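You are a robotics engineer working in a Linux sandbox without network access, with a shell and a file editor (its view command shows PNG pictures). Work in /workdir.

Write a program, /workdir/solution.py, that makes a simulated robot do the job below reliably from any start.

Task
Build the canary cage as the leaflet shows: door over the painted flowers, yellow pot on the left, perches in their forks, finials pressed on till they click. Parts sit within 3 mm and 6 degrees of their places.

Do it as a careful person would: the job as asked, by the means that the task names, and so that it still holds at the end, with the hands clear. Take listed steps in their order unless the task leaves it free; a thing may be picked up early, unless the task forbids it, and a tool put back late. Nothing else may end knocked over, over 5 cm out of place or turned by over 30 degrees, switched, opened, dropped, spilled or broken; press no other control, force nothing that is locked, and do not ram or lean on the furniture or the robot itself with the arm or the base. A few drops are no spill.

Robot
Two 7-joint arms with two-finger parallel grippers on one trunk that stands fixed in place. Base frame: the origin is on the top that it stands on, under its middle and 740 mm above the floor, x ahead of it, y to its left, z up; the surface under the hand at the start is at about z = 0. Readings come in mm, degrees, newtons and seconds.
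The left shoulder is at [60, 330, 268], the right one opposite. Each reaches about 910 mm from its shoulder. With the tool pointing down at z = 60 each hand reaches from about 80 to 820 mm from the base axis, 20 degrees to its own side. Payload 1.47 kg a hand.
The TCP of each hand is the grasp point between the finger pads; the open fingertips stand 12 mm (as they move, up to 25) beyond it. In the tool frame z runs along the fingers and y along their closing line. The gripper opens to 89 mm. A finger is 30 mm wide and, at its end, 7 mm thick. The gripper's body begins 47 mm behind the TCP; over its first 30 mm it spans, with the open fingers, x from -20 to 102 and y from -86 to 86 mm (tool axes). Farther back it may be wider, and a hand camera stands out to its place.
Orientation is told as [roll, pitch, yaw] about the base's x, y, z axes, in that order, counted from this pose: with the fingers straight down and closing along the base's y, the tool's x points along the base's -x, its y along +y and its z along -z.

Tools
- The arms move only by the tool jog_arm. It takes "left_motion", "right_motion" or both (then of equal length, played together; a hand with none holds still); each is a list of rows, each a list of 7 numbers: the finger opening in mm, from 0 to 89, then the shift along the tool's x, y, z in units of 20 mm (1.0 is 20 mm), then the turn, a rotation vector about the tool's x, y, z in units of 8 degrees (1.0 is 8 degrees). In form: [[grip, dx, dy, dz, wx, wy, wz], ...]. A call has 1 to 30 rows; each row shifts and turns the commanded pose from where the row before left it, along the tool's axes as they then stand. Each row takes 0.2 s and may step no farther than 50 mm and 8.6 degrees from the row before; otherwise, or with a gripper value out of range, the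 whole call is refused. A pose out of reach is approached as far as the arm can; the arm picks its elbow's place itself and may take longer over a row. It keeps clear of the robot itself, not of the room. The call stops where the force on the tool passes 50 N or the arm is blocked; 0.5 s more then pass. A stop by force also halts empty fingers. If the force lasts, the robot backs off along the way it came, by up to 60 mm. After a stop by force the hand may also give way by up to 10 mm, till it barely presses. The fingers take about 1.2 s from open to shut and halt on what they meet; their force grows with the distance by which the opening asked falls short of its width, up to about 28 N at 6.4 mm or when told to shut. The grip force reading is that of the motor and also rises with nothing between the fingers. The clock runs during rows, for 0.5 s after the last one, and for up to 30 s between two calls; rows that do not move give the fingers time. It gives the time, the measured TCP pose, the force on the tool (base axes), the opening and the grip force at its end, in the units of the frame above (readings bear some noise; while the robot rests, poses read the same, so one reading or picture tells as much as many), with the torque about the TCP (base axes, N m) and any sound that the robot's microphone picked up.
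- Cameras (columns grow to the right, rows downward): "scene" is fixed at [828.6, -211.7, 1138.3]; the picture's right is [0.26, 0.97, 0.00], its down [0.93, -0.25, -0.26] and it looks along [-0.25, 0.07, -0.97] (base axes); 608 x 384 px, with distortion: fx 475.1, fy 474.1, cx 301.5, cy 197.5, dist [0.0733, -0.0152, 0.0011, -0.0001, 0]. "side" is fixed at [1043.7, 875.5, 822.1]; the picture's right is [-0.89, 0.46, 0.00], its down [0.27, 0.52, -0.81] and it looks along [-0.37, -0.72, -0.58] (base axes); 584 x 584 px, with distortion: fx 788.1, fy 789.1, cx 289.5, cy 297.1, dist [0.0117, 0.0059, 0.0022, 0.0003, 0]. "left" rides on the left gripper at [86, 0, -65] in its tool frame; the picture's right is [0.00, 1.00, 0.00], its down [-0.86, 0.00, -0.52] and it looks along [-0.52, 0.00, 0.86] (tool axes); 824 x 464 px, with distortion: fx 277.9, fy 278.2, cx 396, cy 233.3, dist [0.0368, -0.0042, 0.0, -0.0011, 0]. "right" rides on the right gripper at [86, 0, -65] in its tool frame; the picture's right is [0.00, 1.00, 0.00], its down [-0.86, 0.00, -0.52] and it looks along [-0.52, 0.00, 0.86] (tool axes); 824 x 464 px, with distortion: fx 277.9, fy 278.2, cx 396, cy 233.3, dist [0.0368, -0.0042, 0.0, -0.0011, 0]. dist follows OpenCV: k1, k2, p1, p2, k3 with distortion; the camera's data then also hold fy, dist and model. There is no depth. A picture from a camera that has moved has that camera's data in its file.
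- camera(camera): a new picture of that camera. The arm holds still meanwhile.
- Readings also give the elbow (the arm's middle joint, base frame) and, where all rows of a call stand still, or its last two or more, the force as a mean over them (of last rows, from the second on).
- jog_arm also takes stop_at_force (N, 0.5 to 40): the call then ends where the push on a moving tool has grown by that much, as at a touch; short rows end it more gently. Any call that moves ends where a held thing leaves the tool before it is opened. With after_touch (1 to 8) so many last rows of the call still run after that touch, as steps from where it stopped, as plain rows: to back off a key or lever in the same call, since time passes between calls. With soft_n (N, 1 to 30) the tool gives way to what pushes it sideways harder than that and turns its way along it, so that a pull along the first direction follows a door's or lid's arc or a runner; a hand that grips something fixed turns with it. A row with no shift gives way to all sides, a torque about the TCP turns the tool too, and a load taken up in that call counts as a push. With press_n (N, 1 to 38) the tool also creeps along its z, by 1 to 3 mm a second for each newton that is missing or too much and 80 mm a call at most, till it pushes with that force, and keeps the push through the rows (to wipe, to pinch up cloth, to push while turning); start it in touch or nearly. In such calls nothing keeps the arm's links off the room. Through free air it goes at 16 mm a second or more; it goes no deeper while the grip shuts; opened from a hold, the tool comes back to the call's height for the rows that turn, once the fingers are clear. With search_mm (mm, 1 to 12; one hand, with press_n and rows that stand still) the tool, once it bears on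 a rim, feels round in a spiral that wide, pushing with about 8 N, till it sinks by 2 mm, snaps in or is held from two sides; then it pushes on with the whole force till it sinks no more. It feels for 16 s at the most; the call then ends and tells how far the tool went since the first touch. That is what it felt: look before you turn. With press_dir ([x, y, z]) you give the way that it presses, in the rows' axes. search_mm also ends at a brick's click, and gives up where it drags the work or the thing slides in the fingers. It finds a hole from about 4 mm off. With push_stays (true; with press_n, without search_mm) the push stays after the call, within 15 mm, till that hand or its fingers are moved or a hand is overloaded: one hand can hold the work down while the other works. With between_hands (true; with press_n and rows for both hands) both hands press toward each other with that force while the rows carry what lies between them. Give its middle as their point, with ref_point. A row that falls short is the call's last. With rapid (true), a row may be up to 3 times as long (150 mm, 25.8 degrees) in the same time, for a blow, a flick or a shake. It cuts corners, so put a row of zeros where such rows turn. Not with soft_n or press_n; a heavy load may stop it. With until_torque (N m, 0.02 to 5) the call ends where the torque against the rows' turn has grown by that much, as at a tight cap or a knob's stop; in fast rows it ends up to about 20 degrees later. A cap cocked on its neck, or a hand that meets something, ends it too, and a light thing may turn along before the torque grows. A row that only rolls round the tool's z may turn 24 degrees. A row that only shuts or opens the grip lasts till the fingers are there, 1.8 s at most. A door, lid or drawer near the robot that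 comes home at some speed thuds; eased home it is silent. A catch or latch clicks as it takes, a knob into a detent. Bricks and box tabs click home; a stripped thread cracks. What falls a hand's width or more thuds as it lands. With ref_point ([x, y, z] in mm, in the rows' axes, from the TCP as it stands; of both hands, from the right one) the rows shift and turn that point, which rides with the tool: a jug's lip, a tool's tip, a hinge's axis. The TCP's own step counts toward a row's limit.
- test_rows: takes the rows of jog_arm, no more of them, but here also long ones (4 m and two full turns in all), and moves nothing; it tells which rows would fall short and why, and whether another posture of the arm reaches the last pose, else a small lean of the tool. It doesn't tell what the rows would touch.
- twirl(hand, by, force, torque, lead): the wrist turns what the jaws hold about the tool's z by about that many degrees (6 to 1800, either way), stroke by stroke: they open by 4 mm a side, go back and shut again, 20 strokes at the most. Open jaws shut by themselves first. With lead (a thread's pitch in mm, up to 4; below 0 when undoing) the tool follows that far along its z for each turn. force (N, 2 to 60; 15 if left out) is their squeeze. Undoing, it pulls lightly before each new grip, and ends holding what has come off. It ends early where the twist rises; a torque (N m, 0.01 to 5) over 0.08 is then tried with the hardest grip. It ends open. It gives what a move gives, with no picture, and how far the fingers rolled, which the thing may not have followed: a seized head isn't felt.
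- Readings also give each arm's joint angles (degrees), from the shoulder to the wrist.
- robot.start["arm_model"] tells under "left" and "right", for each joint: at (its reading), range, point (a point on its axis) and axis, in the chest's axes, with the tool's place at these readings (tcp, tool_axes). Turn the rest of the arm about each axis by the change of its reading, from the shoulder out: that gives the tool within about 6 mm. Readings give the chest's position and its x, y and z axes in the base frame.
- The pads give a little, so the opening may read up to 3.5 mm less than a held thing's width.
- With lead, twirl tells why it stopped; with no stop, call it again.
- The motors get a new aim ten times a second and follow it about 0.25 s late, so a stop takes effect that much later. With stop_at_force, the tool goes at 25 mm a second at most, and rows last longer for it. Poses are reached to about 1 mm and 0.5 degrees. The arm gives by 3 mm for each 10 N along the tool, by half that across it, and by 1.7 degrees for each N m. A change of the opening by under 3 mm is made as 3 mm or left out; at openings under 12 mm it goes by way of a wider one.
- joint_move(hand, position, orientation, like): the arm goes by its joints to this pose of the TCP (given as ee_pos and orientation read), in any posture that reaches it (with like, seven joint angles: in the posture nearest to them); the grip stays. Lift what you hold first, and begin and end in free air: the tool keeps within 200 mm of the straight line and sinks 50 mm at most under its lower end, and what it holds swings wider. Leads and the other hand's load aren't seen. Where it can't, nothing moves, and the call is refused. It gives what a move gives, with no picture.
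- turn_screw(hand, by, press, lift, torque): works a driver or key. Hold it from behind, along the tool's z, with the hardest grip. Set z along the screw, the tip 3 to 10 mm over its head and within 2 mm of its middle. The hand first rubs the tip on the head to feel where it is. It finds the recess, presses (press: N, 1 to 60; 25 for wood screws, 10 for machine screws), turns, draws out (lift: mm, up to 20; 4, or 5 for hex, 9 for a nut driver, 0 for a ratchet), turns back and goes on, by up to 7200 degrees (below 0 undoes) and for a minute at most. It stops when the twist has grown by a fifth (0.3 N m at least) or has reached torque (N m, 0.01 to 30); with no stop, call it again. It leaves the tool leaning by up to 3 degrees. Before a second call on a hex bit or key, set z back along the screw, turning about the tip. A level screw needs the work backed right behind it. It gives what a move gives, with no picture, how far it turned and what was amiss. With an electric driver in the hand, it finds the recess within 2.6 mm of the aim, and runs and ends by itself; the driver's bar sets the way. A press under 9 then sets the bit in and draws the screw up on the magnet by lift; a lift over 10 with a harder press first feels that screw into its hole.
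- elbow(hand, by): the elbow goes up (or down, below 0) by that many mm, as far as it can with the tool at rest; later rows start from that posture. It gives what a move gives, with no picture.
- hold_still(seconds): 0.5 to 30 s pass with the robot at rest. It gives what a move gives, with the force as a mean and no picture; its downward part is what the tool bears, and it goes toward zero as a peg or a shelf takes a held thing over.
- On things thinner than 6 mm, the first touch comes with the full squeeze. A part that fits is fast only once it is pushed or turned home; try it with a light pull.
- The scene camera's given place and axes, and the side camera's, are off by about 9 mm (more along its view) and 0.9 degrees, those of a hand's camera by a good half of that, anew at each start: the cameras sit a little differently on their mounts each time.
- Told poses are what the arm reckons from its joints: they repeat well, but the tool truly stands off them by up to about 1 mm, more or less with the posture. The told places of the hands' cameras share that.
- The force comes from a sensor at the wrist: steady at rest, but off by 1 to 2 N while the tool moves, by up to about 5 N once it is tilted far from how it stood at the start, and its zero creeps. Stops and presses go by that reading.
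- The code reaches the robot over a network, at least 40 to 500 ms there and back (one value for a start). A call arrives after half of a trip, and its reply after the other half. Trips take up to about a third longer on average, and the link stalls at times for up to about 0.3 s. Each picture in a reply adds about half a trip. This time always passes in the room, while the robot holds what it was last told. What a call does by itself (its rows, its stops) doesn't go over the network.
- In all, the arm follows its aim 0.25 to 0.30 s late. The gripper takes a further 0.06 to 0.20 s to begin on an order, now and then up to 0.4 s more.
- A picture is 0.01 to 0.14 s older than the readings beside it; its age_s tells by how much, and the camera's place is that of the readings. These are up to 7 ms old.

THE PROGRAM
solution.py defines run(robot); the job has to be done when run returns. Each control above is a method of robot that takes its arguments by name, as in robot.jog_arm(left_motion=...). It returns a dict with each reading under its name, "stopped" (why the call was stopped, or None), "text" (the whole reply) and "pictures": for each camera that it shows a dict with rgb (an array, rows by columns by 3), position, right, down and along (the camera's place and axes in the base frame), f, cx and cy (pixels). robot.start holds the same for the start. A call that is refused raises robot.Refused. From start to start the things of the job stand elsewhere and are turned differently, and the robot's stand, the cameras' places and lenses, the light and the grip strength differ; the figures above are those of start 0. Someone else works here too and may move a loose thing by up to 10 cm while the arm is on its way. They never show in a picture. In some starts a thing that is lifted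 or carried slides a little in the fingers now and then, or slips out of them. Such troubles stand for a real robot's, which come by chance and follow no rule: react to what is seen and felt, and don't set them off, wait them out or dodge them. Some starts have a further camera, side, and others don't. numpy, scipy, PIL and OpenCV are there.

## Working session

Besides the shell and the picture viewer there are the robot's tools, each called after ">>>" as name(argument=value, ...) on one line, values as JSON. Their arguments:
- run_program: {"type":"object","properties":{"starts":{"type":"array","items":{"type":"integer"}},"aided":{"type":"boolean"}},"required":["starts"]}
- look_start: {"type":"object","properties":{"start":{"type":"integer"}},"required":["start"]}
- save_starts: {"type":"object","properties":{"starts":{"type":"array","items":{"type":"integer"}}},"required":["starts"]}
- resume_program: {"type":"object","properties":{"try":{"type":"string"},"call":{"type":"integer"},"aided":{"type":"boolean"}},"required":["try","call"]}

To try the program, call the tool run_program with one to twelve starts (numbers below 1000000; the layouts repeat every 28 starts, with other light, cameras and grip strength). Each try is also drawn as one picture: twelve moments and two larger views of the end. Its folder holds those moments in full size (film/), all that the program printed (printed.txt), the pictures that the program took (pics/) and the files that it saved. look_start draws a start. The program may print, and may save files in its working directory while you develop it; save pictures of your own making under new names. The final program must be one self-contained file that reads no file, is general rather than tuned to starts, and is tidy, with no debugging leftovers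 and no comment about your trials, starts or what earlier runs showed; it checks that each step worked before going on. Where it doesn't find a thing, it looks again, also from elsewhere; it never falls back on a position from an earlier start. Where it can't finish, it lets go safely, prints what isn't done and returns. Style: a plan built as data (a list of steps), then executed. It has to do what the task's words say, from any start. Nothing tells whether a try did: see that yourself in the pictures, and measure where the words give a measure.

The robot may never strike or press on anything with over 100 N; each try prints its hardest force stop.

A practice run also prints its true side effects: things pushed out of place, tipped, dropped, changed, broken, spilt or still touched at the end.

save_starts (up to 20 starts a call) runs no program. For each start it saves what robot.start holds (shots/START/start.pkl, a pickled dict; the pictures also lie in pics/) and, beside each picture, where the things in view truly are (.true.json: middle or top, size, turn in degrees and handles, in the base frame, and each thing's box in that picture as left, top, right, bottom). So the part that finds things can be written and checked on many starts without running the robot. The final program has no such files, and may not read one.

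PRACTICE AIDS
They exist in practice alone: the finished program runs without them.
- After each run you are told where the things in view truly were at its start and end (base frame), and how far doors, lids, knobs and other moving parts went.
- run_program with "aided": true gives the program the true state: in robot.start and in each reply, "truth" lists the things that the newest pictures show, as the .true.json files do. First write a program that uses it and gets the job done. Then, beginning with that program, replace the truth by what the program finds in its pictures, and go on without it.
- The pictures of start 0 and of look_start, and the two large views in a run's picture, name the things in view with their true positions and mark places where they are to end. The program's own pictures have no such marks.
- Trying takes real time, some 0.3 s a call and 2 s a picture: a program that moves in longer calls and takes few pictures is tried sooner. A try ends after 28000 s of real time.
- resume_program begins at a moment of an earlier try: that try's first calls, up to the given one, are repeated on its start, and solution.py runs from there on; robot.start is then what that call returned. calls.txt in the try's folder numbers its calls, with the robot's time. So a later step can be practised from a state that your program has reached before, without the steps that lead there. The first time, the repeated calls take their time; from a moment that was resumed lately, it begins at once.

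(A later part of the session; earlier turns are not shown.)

```bash
cd /workdir && cat src/c_arm.py src/d_plan.py
```

```text
# ---------------------------------------------------------------------------------------- arms

UPPER_ARM, FOREARM, HAND = (52.5, 0, 293), (-77.5, 0, 342.5), (-76, 0, 246.8)
JOINT_LOW = np.array([-150, -70, -1, 43, -150, 14, -166])
JOINT_HIGH = np.array([150, 100, 1, 162, 150, 150, 166])
HOP = np.array([40, 30, 30, 40, 60, 40, 100])      # longest step of each joint in one free move
# Spheres that cover the upper arm and the forearm, each in the frame of its link.
UPPER_SPHERES = np.array([(10, 0, 90, 68), (25, 0, 140, 70), (42, 0, 190, 62), (52, 0, 293, 72)])
FOREARM_SPHERES = np.array([(-40, 0, 70, 66), (-77, 0, 150, 55), (-77, 0, 250, 55), (-77, 0, 342, 68)])


class Kinematics:
    """One arm with its third joint at zero, which keeps the elbow up."""

    def __init__(self, shoulder):
        self.shoulder = np.array(shoulder, float)

    def links(self, q):
        """Poses of upper arm, forearm and tool."""
        upper = shift(*self.shoulder) @ turn(Z, q[..., 0]) @ turn(Y, q[..., 1]) @ turn(Z, q[..., 2])
        fore = upper @ shift(*UPPER_ARM) @ turn(Y, q[..., 3])
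        wrist = fore @ shift(*FOREARM) @ turn(Z, q[..., 4]) @ turn(Y, q[..., 5])
        return upper, fore, wrist @ shift(*HAND) @ turn(Z, q[..., 6] + 180)

    def tool(self, q):
        return self.links(q)[2]

    def joints(self, tools, slack=0.0):
        """Joint angles for tool poses, and whether each is well within reach."""
        one, two = norm(UPPER_ARM), norm(FOREARM)
        lean_one, lean_two = (np.arctan2(link[X], link[Z]) for link in (UPPER_ARM, FOREARM))
        axis = tools[..., :3, Z]
        flange = tools[..., :3, 3] - HAND[Z] * axis - self.shoulder
        forearm = unit(flange * (1, 1, 0))
        for _ in range(14):
            wrist = flange + HAND[X] * unit(forearm - axis * np.sum(forearm * axis, -1)[..., None])
            bend = np.arccos(np.clip((norm(wrist) ** 2 - one ** 2 - two ** 2) / (2 * one * two), -1, 1))
            swing = np.arctan2(wrist[..., Y], wrist[..., X])
            pitch = (np.arctan2(norm(wrist[..., :2]), wrist[..., Z]) - lean_one
                     - np.arctan2(two * np.sin(bend), one + two * np.cos(bend)))
            elbow = bend + lean_one - lean_two
            out = np.sin(pitch + elbow)
            forearm = 0.2 * forearm + 0.8 * np.stack(
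                [out * np.cos(swing), out * np.sin(swing), np.cos(pitch + elbow)], -1)
        fore = turn(Z, np.degrees(swing)) @ turn(Y, np.degrees(pitch + elbow))
        m = np.swapaxes(fore, -1, -2) @ tools @ turn(Z, 180)
        q = np.degrees(np.stack([
            swing, pitch, 0 * swing, elbow, np.arctan2(m[..., 1, 2], m[..., 0, 2]),
            np.arccos(np.clip(m[..., 2, 2], -1, 1)), np.arctan2(m[..., 2, 1], -m[..., 2, 0])], -1))
        reached = norm(self.tool(q)[..., :3, 3] - tools[..., :3, 3]) < 0.5
        return q, reached & np.all((q >= JOINT_LOW - slack) & (q <= JOINT_HIGH + slack), -1)

    def clearance(self, q, hand_spheres, solids):
        """Smallest gap between the solids and the arm with its hand, for each row of q."""
        sets = UPPER_SPHERES, FOREARM_SPHERES, hand_spheres
        points = np.concatenate([apply(link, s[:, :3]) for link, s in zip(self.links(q), sets)], -2)
        radii = np.broadcast_to(np.concatenate([s[:, 3] for s in sets]), points.shape[:-1])
        gaps = points[..., Z] - radii
        for solid in solids:
            reach = np.abs(solid.pose[:3, :3]) @ solid.half + 30
            near = np.all(np.abs(points - solid.pose[:3, 3]) < reach + radii[..., None], -1)
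            gaps[near] = np.minimum(gaps[near], distance_to([solid], points[near]) - radii[near])
        return gaps.min(-1)

    @staticmethod
    def strain(q):
        """A cost for postures that are stretched, twisted or near a singular wrist."""
        return ((np.maximum(66 - q[..., 3], 0) / 18) ** 2 + (np.maximum(35 - q[..., 5], 0) / 15) ** 2
                + (np.maximum(np.abs(q[..., 6]) - 130, 0) / 45) ** 2 + (q[..., 6] / 400) ** 2)

    def climb(self, q, height):
        """Joint angles that lift the tool to a height, drawing it in where reach runs out."""
        tool, path = self.tool(q), [q]
        inward = unit((self.shoulder - tool[:3, 3]) * (1, 1, 0))
        while tool[Z, 3] < height - 1:
            draws = np.arange(0, 80, 6.0)[:, None] * inward + (0, 0, min(30, height - tool[Z, 3]))
            options = shift(*draws.T) @ tool
            angles, reached = self.joints(options)
            reached &= np.abs(angles - path[-1]).max(1) < 45
            if not reached.any():
                break
            tool = options[reached.argmax()]
            path.append(angles[reached.argmax()])
        return path

    def fill(self, waypoints):
        """The way through some joint angles, in steps that fit into one row of motion."""
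        path = [waypoints[0]]
        for a, b in zip(waypoints, waypoints[1:]):
            tools = self.tool(np.linspace(a, b, 13))
            travel = norm(np.diff(tools[:, :3, 3], axis=0)).max() * 12
            spin = max(norm(as_six(step)[3:]) for step in inv(tools[:-1]) @ tools[1:]) * 12
            count = int(np.ceil(max(travel / 32, spin / 7, np.abs(b - a).max() / 10)))
            path += list(np.linspace(a, b, count + 1)[1:])

    def route(self, start, goal, spheres, solids, margin=14.0):
        """A clear way between two postures, as postures going up, across and down; or None."""
        def clear(waypoints, gap):
            path = self.fill(waypoints)
            dense = np.vstack([path, (path[1:] + path[:-1]) / 2])
            return self.clearance(dense, spheres, solids).min() >= gap

        tight = np.minimum(self.clearance(np.array([start, goal]), spheres, solids) - 2, margin)
        lowest = min(self.tool(start)[Z, 3], self.tool(goal)[Z, 3])
        for height in np.arange(lowest, 520, 40):
            up, down = self.climb(start, height), self.climb(goal, height)[::-1]
            if not (clear(up, min(tight[0], 4)) and clear(down, min(tight[1], 4))):
                continue
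            drawn_in = (up[-1] + down[0]) / 2
            drawn_in[[1, 3, 4, 5]] = -10, 85, 0, 105
            for across in ([up[-1], down[0]], [up[-1], drawn_in, down[0]]):
                if clear(across, margin):
                    return up, across, down
        return None


def between(start, goal, step, spin):
    """Poses along the straight way from start to goal, both included."""
    change = as_six(inv(start) @ goal)
    count = max(1, int(np.ceil(max(norm(change[:3]) / step, norm(change[3:]) / spin))))
    return np.array([start @ nudge(change * i / count) for i in range(count + 1)])


class Link:
    """Makes the calls to the robot and keeps its newest readings."""

    def __init__(self, robot):
        self.robot, self.reading = robot, robot.start

    def call(self, control, **arguments):
        try:
            self.reading = getattr(self.robot, control)(**arguments)
        except self.robot.Refused as refusal:
            raise Trouble(f'the robot refused {control}: {refusal}') from None
        return self.reading

    def picture(self, camera):
        return self.robot.camera(camera=camera)['pictures'][camera]


class Arm(Kinematics):
    """One arm of the robot, with its gripper and its camera."""

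    def __init__(self, link, side):
        start = link.robot.start
        super().__init__(np.add(start['arm_model'][side]['point'][0], start['chest position']))
        self.link, self.side = link, side
        self.aim, self.opening = self.pose, 89.0        # as last asked for
        self.correction = np.zeros(9)       # of its camera
        self.load, self.held = None, 0.0    # the part in its fingers, and their opening on it
        self.clicks = 0                     # heard while it moved
        self.gripped = None                 # the pose in which the fingers took it
        sign = np.sign(self.shoulder[Y])
        self.mirror = np.array([-sign, 1, -sign, 1, -sign, 1, -sign])
        self.parking = from_above(320, 460 * sign, 430, 30 * sign)

    def read(self, name):
        return np.array(self.link.reading[f'{self.side}_{name}'], float)

    @property
    def pose(self):
        pose = shift(*self.read('ee_pos'))
        pose[:3, :3] = Rotation.from_euler('xyz', self.read('orientation'), degrees=True).as_matrix()
        return pose @ DOWN

    @property
    def posture(self):
        return self.joints(self.pose)[0]

    @property
    def width(self):
        return float(self.read('grip_width'))

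    @property
    def holding(self):
        return self.width > (2 * self.opening + self.held) / 3

    @property
    def spheres(self):
        if self.load is None:
            return gripper_spheres(self.width)
        return loaded_spheres(self.load.model, self.load.local, self.width)

    def look(self):
        self.link.call('hold_still', seconds=0.5)
        return View(self.link.picture(self.side), self.correction, self.pose, self.width)

    def move(self, control, aim, **arguments):
        """Makes a call that moves the arm to a pose; tells whether it was stopped on the way."""
        stopped = self.link.call(control, **arguments)['stopped']
        self.clicks += 'click' in self.link.reading['text'].lower()
        astray = norm((self.pose - aim)[:3, 3]) > 6
        self.aim = self.pose if stopped or astray or 'press_n' in arguments else aim
        if self.load is not None and not self.holding:
            raise Slipped(f'it slipped out of the {self.side} hand')
        if stopped and not {'stop_at_force', 'press_n'} & set(arguments):
            raise Trouble(f'the {self.side} arm was stopped: {stopped}')
        return bool(stopped)

    def follow(self, poses, **options):
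        """Moves through poses, one row of motion for each; tells whether a touch ended that."""
        for first in range(0, len(poses), 30):
            way = np.array([self.aim, *poses[first:first + 30]])
            rows = [[self.opening, *(as_six(step) / (20, 20, 20, 8, 8, 8)).tolist()]
                    for step in inv(way[:-1]) @ way[1:]]
            if self.move('jog_arm', way[-1], **{f'{self.side}_motion': rows}, **options):
                return True
        return False

    def glide(self, goal, step=25.0, guard=None):
        """Goes straight to a pose.  With a guard (N), a touch ends the move and True is returned."""
        poses = between(self.aim, goal, step, 5.0)[1:]
        if not self.joints(poses, slack=7)[1].all():
            raise NoWay(f'the {self.side} arm does not reach that far')
        return self.follow(poses, **({'stop_at_force': guard} if guard else {}))

    def grip(self, opening):
        opening = float(np.clip(opening, 0, 89))
        if opening != self.opening:
            self.opening = opening
            self.follow([self.aim] * 3)

    def swing(self, posture):
        """Goes to a posture by the joints, through free air."""
        pose = self.tool(posture)
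        angles = Rotation.from_matrix((pose @ DOWN)[:3, :3]).as_euler('xyz', degrees=True)
        self.move('joint_move', pose, hand=self.side, position=pose[:3, 3].tolist(),
                  orientation=angles.tolist(), like=(posture * self.mirror).tolist())

    def travel(self, goal, solids):
        """Goes to a pose by a clear way."""
        posture, reached = self.joints(goal, slack=3)
        way = self.route(self.posture, posture, self.spheres, solids) if reached else None
        if way is None:
            raise NoWay(f'the {self.side} arm has no clear way')
        up, across, down = way
        self.follow(self.tool(self.fill(up)[1:]))
        for a, b in zip(across, across[1:]):
            hops = int(np.ceil(np.max(np.abs(b - a) / HOP)))
            for hop in np.linspace(a, b, hops + 1)[1:]:
                self.swing(hop)
        self.follow(self.tool(self.fill(down)[1:]))


# ------------------------------------------------------------------------------------ planning

BACK_OFF = 55.0         # how far the open hand stands off a grasp before and after it
LEG_COST = 3.0
REST_SPOTS = ((-132, -118), (135, 20), (135, -110), (130, 110))     # bare places of the kit board


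@dataclass
class Seat:
    """A place for a part, and how the part goes in: straight down."""
    holder: Part
    local: np.ndarray
    depth: float                # it is home when it has sunk this far below the rim
    hover: float                # where it is measured, above home
    short: float = 0.0          # the fingers may have to let go this far above home
    aside: tuple = (0, 0)       # the hand stands off by this, in its x and y, to see part and seat
    final: bool = True

    @property
    def pose(self):
        return self.holder.pose @ self.local


@dataclass
class Leg:
    """One carry: an arm takes the part, seen as lying at `source`, and puts it on a seat."""
    arm: object
    grasp: Grasp
    source: np.ndarray
    seat: Seat
    goal: np.ndarray
    cost: float     # of this carry and of those that have to follow it


def stances(arm, model, pose, grasps, rise, solids):
    """How well an arm can hold a part at a pose, having come or going up by `rise`.

    Gives a cost for each grasp and each of the part's symmetries; it is infinite where the
    arm does not reach or the hand does not fit.
    """
    tools = pose @ model.symmetry @ np.array([g.tool for g in grasps])[:, None]
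    cost = (angle_between(tools[..., :3, Z], np.array([0, 0, -1.0])) / 40) ** 2
    cost[cost > 2.4] = np.inf
    postures = []
    for poses in (shift(z=rise) @ tools, tools, tools @ shift(z=-BACK_OFF)):
        alive = np.isfinite(cost)
        q = np.zeros(cost.shape + (7,))
        q[alive], reached = arm.joints(poses[alive])
        cost[alive] += np.where(reached, arm.strain(q[alive]) / 2, np.inf)
        postures.append(q)
    lifted, at, backed = postures
    cost[np.maximum(np.abs(lifted - at), np.abs(backed - at)).max(-1) > 60] = np.inf
    openings = np.array([g.opening for g in grasps])[:, None]
    for opening in np.unique(openings):
        for q, tightness in ((at, 1.0), ((at + backed) / 2, 0.3), (backed, 0), (lifted, 0)):
            alive = np.isfinite(cost) & (openings == opening)
            gap = arm.clearance(q[alive], gripper_spheres(opening), solids)
            cost[alive] += np.where(gap > 0, tightness * np.exp(-np.maximum(gap, 0) / 2), np.inf)
    return cost


def loaded_spheres(model, in_hand, width):
    """The spheres of a hand that holds a part."""
    load = np.c_[apply(in_hand, model.spheres[:, :3]), model.spheres[:, 3]]
    return np.vstack([gripper_spheres(width), load])


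def rest_seats(model, board, spot):
    """Ways to set a part down on the way, so that it can be taken anew."""
    yaws = range(0, 360, 45)
    if model is POST:
        rests = [turn(Z, yaw) for yaw in yaws]
    elif model.round:
        lying = [rest for rest in model.rests if rest[Z, Z] < 0.5 and rest[Z, Z] > -0.5]
        rests = [rest for rest in model.rests if rest[Z, Z] > 0.5]
        rests += [turn(Z, yaw) @ rest for rest in lying for yaw in yaws]
    else:
        rests = []
    return [Seat(board, shift(*spot, MAT_TOP) @ rest, 0, 30, 3.5 * (model is FINIAL), final=False)
            for rest in rests]


def plan_leg(arms, part, seat, board, solids):
    """The first carry of the cheapest chain of up to three that brings a part to its seat, or None."""
    model, grasps = part.model, part.model.grasps
    own = np.array([g.cost for g in grasps])

    def table(pose, rise):
        return np.array([stances(arm, model, pose, grasps, rise, solids) for arm in arms])

    def putting(stop):
        costs = table(shift(z=stop.short) @ stop.pose, stop.hover - stop.short)
        if stop.final:
            costs[:, [not g.steady for g in grasps]] = np.inf
        return costs

    def carry(take, put):
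        return take.min(2) + put.min(2) + own + LEG_COST

    def feasible(choices):
        """The cheapest of (cost of the rest, seat, table) that has a clear way through the air."""
        totals = np.array([carry(here, put) + rest for rest, _, put in choices])
        for index in np.argsort(totals, axis=None)[:12]:
            c, a, g = np.unravel_index(index, totals.shape)
            if np.isfinite(totals[c, a, g]):
                _, stop, put = choices[c]
                leg = Leg(arms[a], grasps[g], part.pose @ model.symmetry[here[a, g].argmin()],
                          stop, stop.pose @ model.symmetry[put[a, g].argmin()], totals[c, a, g])
                ends = np.array([shift(z=model.lift) @ leg.source, shift(z=stop.hover) @ leg.goal])
                start, end = leg.arm.joints(ends @ leg.grasp.tool)[0]
                spheres = loaded_spheres(model, inv(leg.grasp.tool), leg.grasp.width)
                if leg.arm.route(start, end, spheres, solids) is not None:
                    return leg
        return None

    here, home = table(part.pose, model.lift), putting(seat)
    direct = feasible([(0.0, seat, home)])
    if (direct and direct.cost < 2 * LEG_COST + 2) or np.isinf(here).all() or np.isinf(home).all():
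        return direct
    for spot in REST_SPOTS:
        stops = [stop for stop in rest_seats(model, board, spot) if is_free(model, stop.pose, solids)]
        puts = [putting(stop) for stop in stops]
        takes = [table(stop.pose, model.lift) for stop in stops]
        last = [carry(take, home).min() for take in takes]
        rest = [min(least, min(carry(take, put).min() + more for put, more in zip(puts, last)))
                for take, least in zip(takes, last)]
        leg = stops and feasible(list(zip(rest, stops, puts)))
        if leg:
            return direct if direct and direct.cost < leg.cost else leg
    return direct


def plan_pushes(arms, pose, solids):
    """Arms and tool poses that put the shut fingertips on top of a finial; the best come first."""
    pushes = [pinch(from_above(0, 0, 29, 0, tilt), 0, 0, (tilt / 15) ** 2) for tilt in range(-30, 31, 10)]
    options = []
    for arm in arms:
        tools = pose @ FINIAL.symmetry @ np.array([push.tool for push in pushes])[:, None]
        costs = stances(arm, FINIAL, pose, pushes, 30, solids) + [[push.cost] for push in pushes]
        costs += norm(arm.joints(tools)[0] - arm.posture) / 100
        options += [(cost, arm, tool) for cost, tool in zip(costs.ravel(), tools.reshape(-1, 4, 4))
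                    if np.isfinite(cost)]
    return [option[1:] for option in sorted(options, key=lambda option: option[0])]


def is_free(model, pose, solids):
    """Whether a part could stand at a pose with room round it."""
    points = apply(pose, model.spheres[:, :3])
    points[:, Z] = np.maximum(points[:, Z], MAT_TOP + 9)
    beside = [s for s in solids if s.pose[Z, 3] + s.half[Z] > MAT_TOP + 2]
    return np.all(distance_to(beside, points) > model.spheres[:, 3] + 6)


def viewpoints(arm, points, distances, solids, screens, gap):
    """Tool poses from which the hand's camera looks at the points, with its rays and their costs."""
    sight = np.array([-np.sin(np.radians(22)), 0, np.cos(np.radians(22))])
    rows = grid(range(0, 360, 20), (-15, 0, 20, 35), (-20, 0, 20), distances)
    yaw, pitch, roll, distance = rows.T
    back = -EYE[:3, 3] - distance[:, None] * sight
    tools = from_above(*points.mean(0), yaw, pitch) @ turn(X, roll) @ shift(*back.T)
    q, reached = arm.joints(tools)
    reached[reached] = arm.clearance(q[reached], arm.spheres, solids) > gap
    tools, q, rows = tools[reached], q[reached], rows[reached]
    rays = tools[:, :3, :3] @ sight
    hidden = [hidden_by(screens, points, (tool @ EYE)[:3, 3]).mean() for tool in tools]
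    cost = (arm.strain(q) + 8 * np.array(hidden) + 3 * (rows[:, 3] / distances[0] - 1)
            + (rows[:, 2] / 30) ** 2 + (rows[:, 1] / 45) ** 2 + norm(q - arm.posture) / 200
            + (angle_between(rays, np.array([0, 0, -1.0])) / 35) ** 2)
    return tools, rays, cost
```

```bash
cd /workdir && cat src/e_look.py
```

```text
# ------------------------------------------------------------------------------- finding things

SURE = 0.8              # score from which a loose thing counts as recognised
ON_TABLE = (4, 4, 0.5, 0.2, 0.2, 2)     # how far the pose of a big, flat thing may be off
FINIALS = [f'finial {i + 1}' for i in range(4)]


class Room:
    """What the robot knows of the things round it, and its ways of finding them."""

    def __init__(self, robot):
        self.link = Link(robot)
        self.arms = [Arm(self.link, side) for side in ('left', 'right')]
        models = {'leaflet': leaflet_model(), 'base': base_model(), 'board': board_model(),
                  'mat': mat_model(), 'roof': roof_model(), 'tray': tray_model(),
                  'yellow pot': pot_model('yellow'), 'blue pot': pot_model('blue'),
                  **{name: model for name, model, _ in RACKED}, **dict.fromkeys(FINIALS, FINIAL)}
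        self.parts = {name: Part(name, model) for name, model in models.items()}
        self.base, self.board, self.mat = (self.parts[name] for name in ('base', 'board', 'mat'))
        self.scene_correction = np.zeros(9)
        self.fence = []

    def screens(self, *but):
        """The solids that hide things, without those of some parts."""
        return [solid for part in self.parts.values() if part.known and part not in but
                for solid in part.solids(opaque=True)]

    def obstacles(self, *but):
        """The solids that the arms must keep clear of."""
        loads = [arm.load for arm in self.arms]
        return self.fence + [solid for part in self.parts.values()
                             if part.known and part not in (*but, *loads) for solid in part.solids()]

    def nearest_arm(self, point):
        return min(self.arms, key=lambda arm: norm(point - arm.shoulder))

    def park(self, *arms):
        for arm in arms:
            if norm(as_six(inv(arm.parking) @ arm.pose)) > 10:
                arm.travel(arm.parking, self.obstacles())

    def move(self, arm, tool):
        """Brings one hand to a pose, with the other out of the way."""
        self.park(*[other for other in self.arms if other is not arm])
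        arm.travel(tool, self.obstacles())

    def tour(self, arm, points, distances, count, but=(), apart=35.0, gap=25.0):
        """Looks at some points from several sides; yields each view while the hand is there."""
        tools, rays, cost = viewpoints(arm, points, distances, self.obstacles(), self.screens(*but), gap)
        novelty = np.full(len(tools), apart)
        for _ in range(count + 4):
            if count == 0 or not np.isfinite(cost).any():
                return
            best = np.argmin(cost - novelty / 7)
            try:
                self.move(arm, tools[best])
            except NoWay:
                cost[norm(tools[:, :3, 3] - tools[best, :3, 3]) < 50] = np.inf
                continue
            spin = angle_between(tools[:, :3, X], tools[best, :3, X]) * (apart > 45)
            novelty = np.minimum(novelty, angle_between(rays, rays[best]) + spin / 2)
            count -= 1
            yield arm.look()

    def scene(self):
        self.park(*self.arms)
        return View(self.link.picture('scene'), self.scene_correction)

    def raise_arms(self):
        """Takes the hands straight up and aside, so that the scene camera sees the table."""
        for arm in self.arms:
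            pose = arm.pose
            pose[Z, 3] = max(pose[Z, 3], arm.parking[Z, 3])
            arm.follow(between(arm.aim, pose, 30, 5)[1:])
            arm.swing(arm.joints(arm.parking)[0])

    def find_big_things(self):
        """Finds the leaflet, the roof, the base, the kit board and the mat from afar."""
        view = self.scene()
        for name in ('leaflet', 'roof', 'base', 'board'):
            part = self.parts[name]
            found = detect([view], part.model, [])
            if not found or found[0][0] < 0.3:
                raise Trouble(f'the {name} is not to be seen')
            part.pose = fit([view], part.model, found[0][1], self.screens(part), ON_TABLE).pose
        self.find_mat([view])
        for name, _, local in RACKED:
            self.parts[name].put(self.board.pose @ local, self.board)
        outward = (self.mat.middle - self.board.middle)[:2]
        edge = flat(*self.mat.middle[:2], 0, np.degrees(np.arctan2(outward[Y], outward[X])))
        self.fence = [box(200, 2000, 0, 1000, x=410).moved(edge)]

    def find_mat(self, views):
        """Finds the mat, most of which may be covered: by the roof at one end, or anyhow."""
        mat, roof = self.mat, self.parts['roof']
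        poses = [levelled(roof.pose @ flat(0, y, 0, 90)) for y in (-75, 75)] + [mat.pose] * mat.known
        poses += [pose for _, pose in detect(views, mat.model, [], roof.middle, 200)]
        fits = [fit(views, mat.model, pose, self.screens(mat), (6, 6, 0.5, 0.2, 0.2, 3)) for pose in poses]
        mat.pose = max(fits, key=lambda found: found.support).pose

    def calibrate_cameras(self):
        """Calibrates each hand's camera on the base, and shifts the scene camera to agree."""
        from_afar = self.base.pose
        for arm in self.arms:
            for _ in range(3):
                sockets = apply(self.base.pose, corners(210, 140, BASE_TOP + 1))
                views = list(self.tour(arm, sockets, (260, 320, 380), 5, [self.base], 90.0, 40.0))
                if len(views) < 3:
                    raise Trouble(f'the {arm.side} hand gets no view of the base')
                correction, pose, misfit = calibrate(views, self.base)
                if misfit < 0.3:
                    break
                self.find_big_things()
            else:
                raise Trouble(f'the {arm.side} camera could not be calibrated')
            arm.correction, self.base.pose = correction, pose
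        error = (self.base.pose - from_afar)[:3, 3]
        for name in ('leaflet', 'roof', 'board', 'mat'):
            self.parts[name].pose = shift(*error) @ self.parts[name].pose
        self.scene_correction[:3] += self.scene().told[:3, :3].T @ error

    def find_front(self):
        """Turns the base's frame so that the painted flowers are on its -y side."""
        options = []
        for arm, twin in itertools.product(self.arms, self.base.pose @ HALF_TURN):
            points = apply(twin, grid((-75, -28, 0, 28, 75), [-91], (13, 23)))
            tools, rays, cost = viewpoints(arm, points, (220, 280, 340), self.obstacles(), self.screens(), 25)
            cost = cost + 40 * np.maximum(0.45 - rays @ twin[:3, Y], 0)
            options += [(cost[i], arm, tools[i], twin) for i in np.argsort(cost)[:4]]
        for _, arm, tool, twin in sorted(options, key=lambda option: option[0]):
            try:
                self.move(arm, tool)
            except NoWay:
                continue
            view = arm.look()
            twin = fit([view], self.base.model, twin, self.screens(self.base), ON_TABLE).pose
            contrast = flower_contrast(view, twin, self.screens(self.base))
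            if contrast is not None and not 0.3 < contrast < 0.7:
                self.base.pose = twin if contrast > 0.5 else twin @ turn(Z, 180)
                return
        raise Trouble('the painted flowers are not to be seen')

    def survey_mats(self):
        """Measures the kit board and the mat from close by, and finds what lies loose on them."""
        for top, names in ((self.board, ['yellow pot', 'blue pot']), (self.mat, ['roof', 'tray', *FINIALS])):
            arm = self.nearest_arm(top.middle)
            outward = unit((top.middle - arm.shoulder) * (1, 1, 0))
            points = top.middle + 70 * outward + grid((-60, 60), (-60, 60), [10])
            riders = [part for part in self.parts.values() if part.holder is top]
            views = list(self.tour(arm, points, (300, 360), 2))
            if top is self.mat:
                self.find_mat(views)
            top.pose = fit(views, top.model, top.pose, self.screens(top, *riders), ON_TABLE,
                           riders=[(part.model, part.local) for part in riders]).pose
            for part in (self.parts[name] for name in names):
                near, radius = (part.middle, 40) if part.known else (top.middle, 300)
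                self.recognise(part, views, near, radius)

    def recognise(self, part, views, near, radius, guesses=()):
        """Looks for a part in some pictures, and notes its pose if it is there."""
        by_cage = distance_to(self.base.solids(), near * (1, 1, 0)) < radius
        grounds = (TRAY_FLOOR, BASE_TOP) if by_cage else ()
        found = views and recognise(views, part.model, self.screens(part), near, radius, grounds, guesses)
        if not found or found[0][0] < SURE:
            return False
        part.put(found[0][1].pose)
        return True

    def inspect(self, part, near, radius, guesses=()):
        """Looks for a part near a place, from two sides."""
        reach = max(170, 1.1 * part.model.size, 2 * radius)
        points = near + grid((-8, 8), (-8, 8), [5])
        views = list(self.tour(self.nearest_arm(near), points, reach * np.array([1, 1.3, 1.6]), 2, [part]))
        if part.model is FINIAL and views:
            self.mat.pose = fit(views, self.mat.model, self.mat.pose, self.screens(self.mat),
                                (1.5, 1.5, 0.3, 0.1, 0.1, 0.4)).pose
        return self.recognise(part, views, near, radius, guesses)

    def locate(self, part, guesses=()):
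        """Finds a part: where it last was, then round there, then anywhere on the table."""
        if part.known:
            last = part.middle
            if self.inspect(part, last, 15, [part.pose, *guesses]):
                return
            last[Z] = 25
            if self.inspect(part, last, 140, guesses) and self.inspect(part, part.middle, 15, [part.pose]):
                return
        part.holder = part.local = None
        for score, pose in detect([self.scene()], part.model, self.screens(), count=2)[:3]:
            if score > 0.25 and self.inspect(part, apply(pose, part.model.middle[None])[0], 45):
                return
        along = self.mat.middle - self.board.middle
        for share, out in grid((0, 1, 0.5, -0.2, 1.2), (110, -60, -230)):
            place = self.board.middle + share * along + out * unit(np.cross((0, 0, 1), along))
            views = list(self.tour(self.nearest_arm(place), place[None], (330, 400), 1))
            if self.recognise(part, views, place, 220) and self.inspect(part, part.middle, 25):
                return
        part.holder = part.local = None
        raise Lost(f'the {part.name} is not to be found')
```

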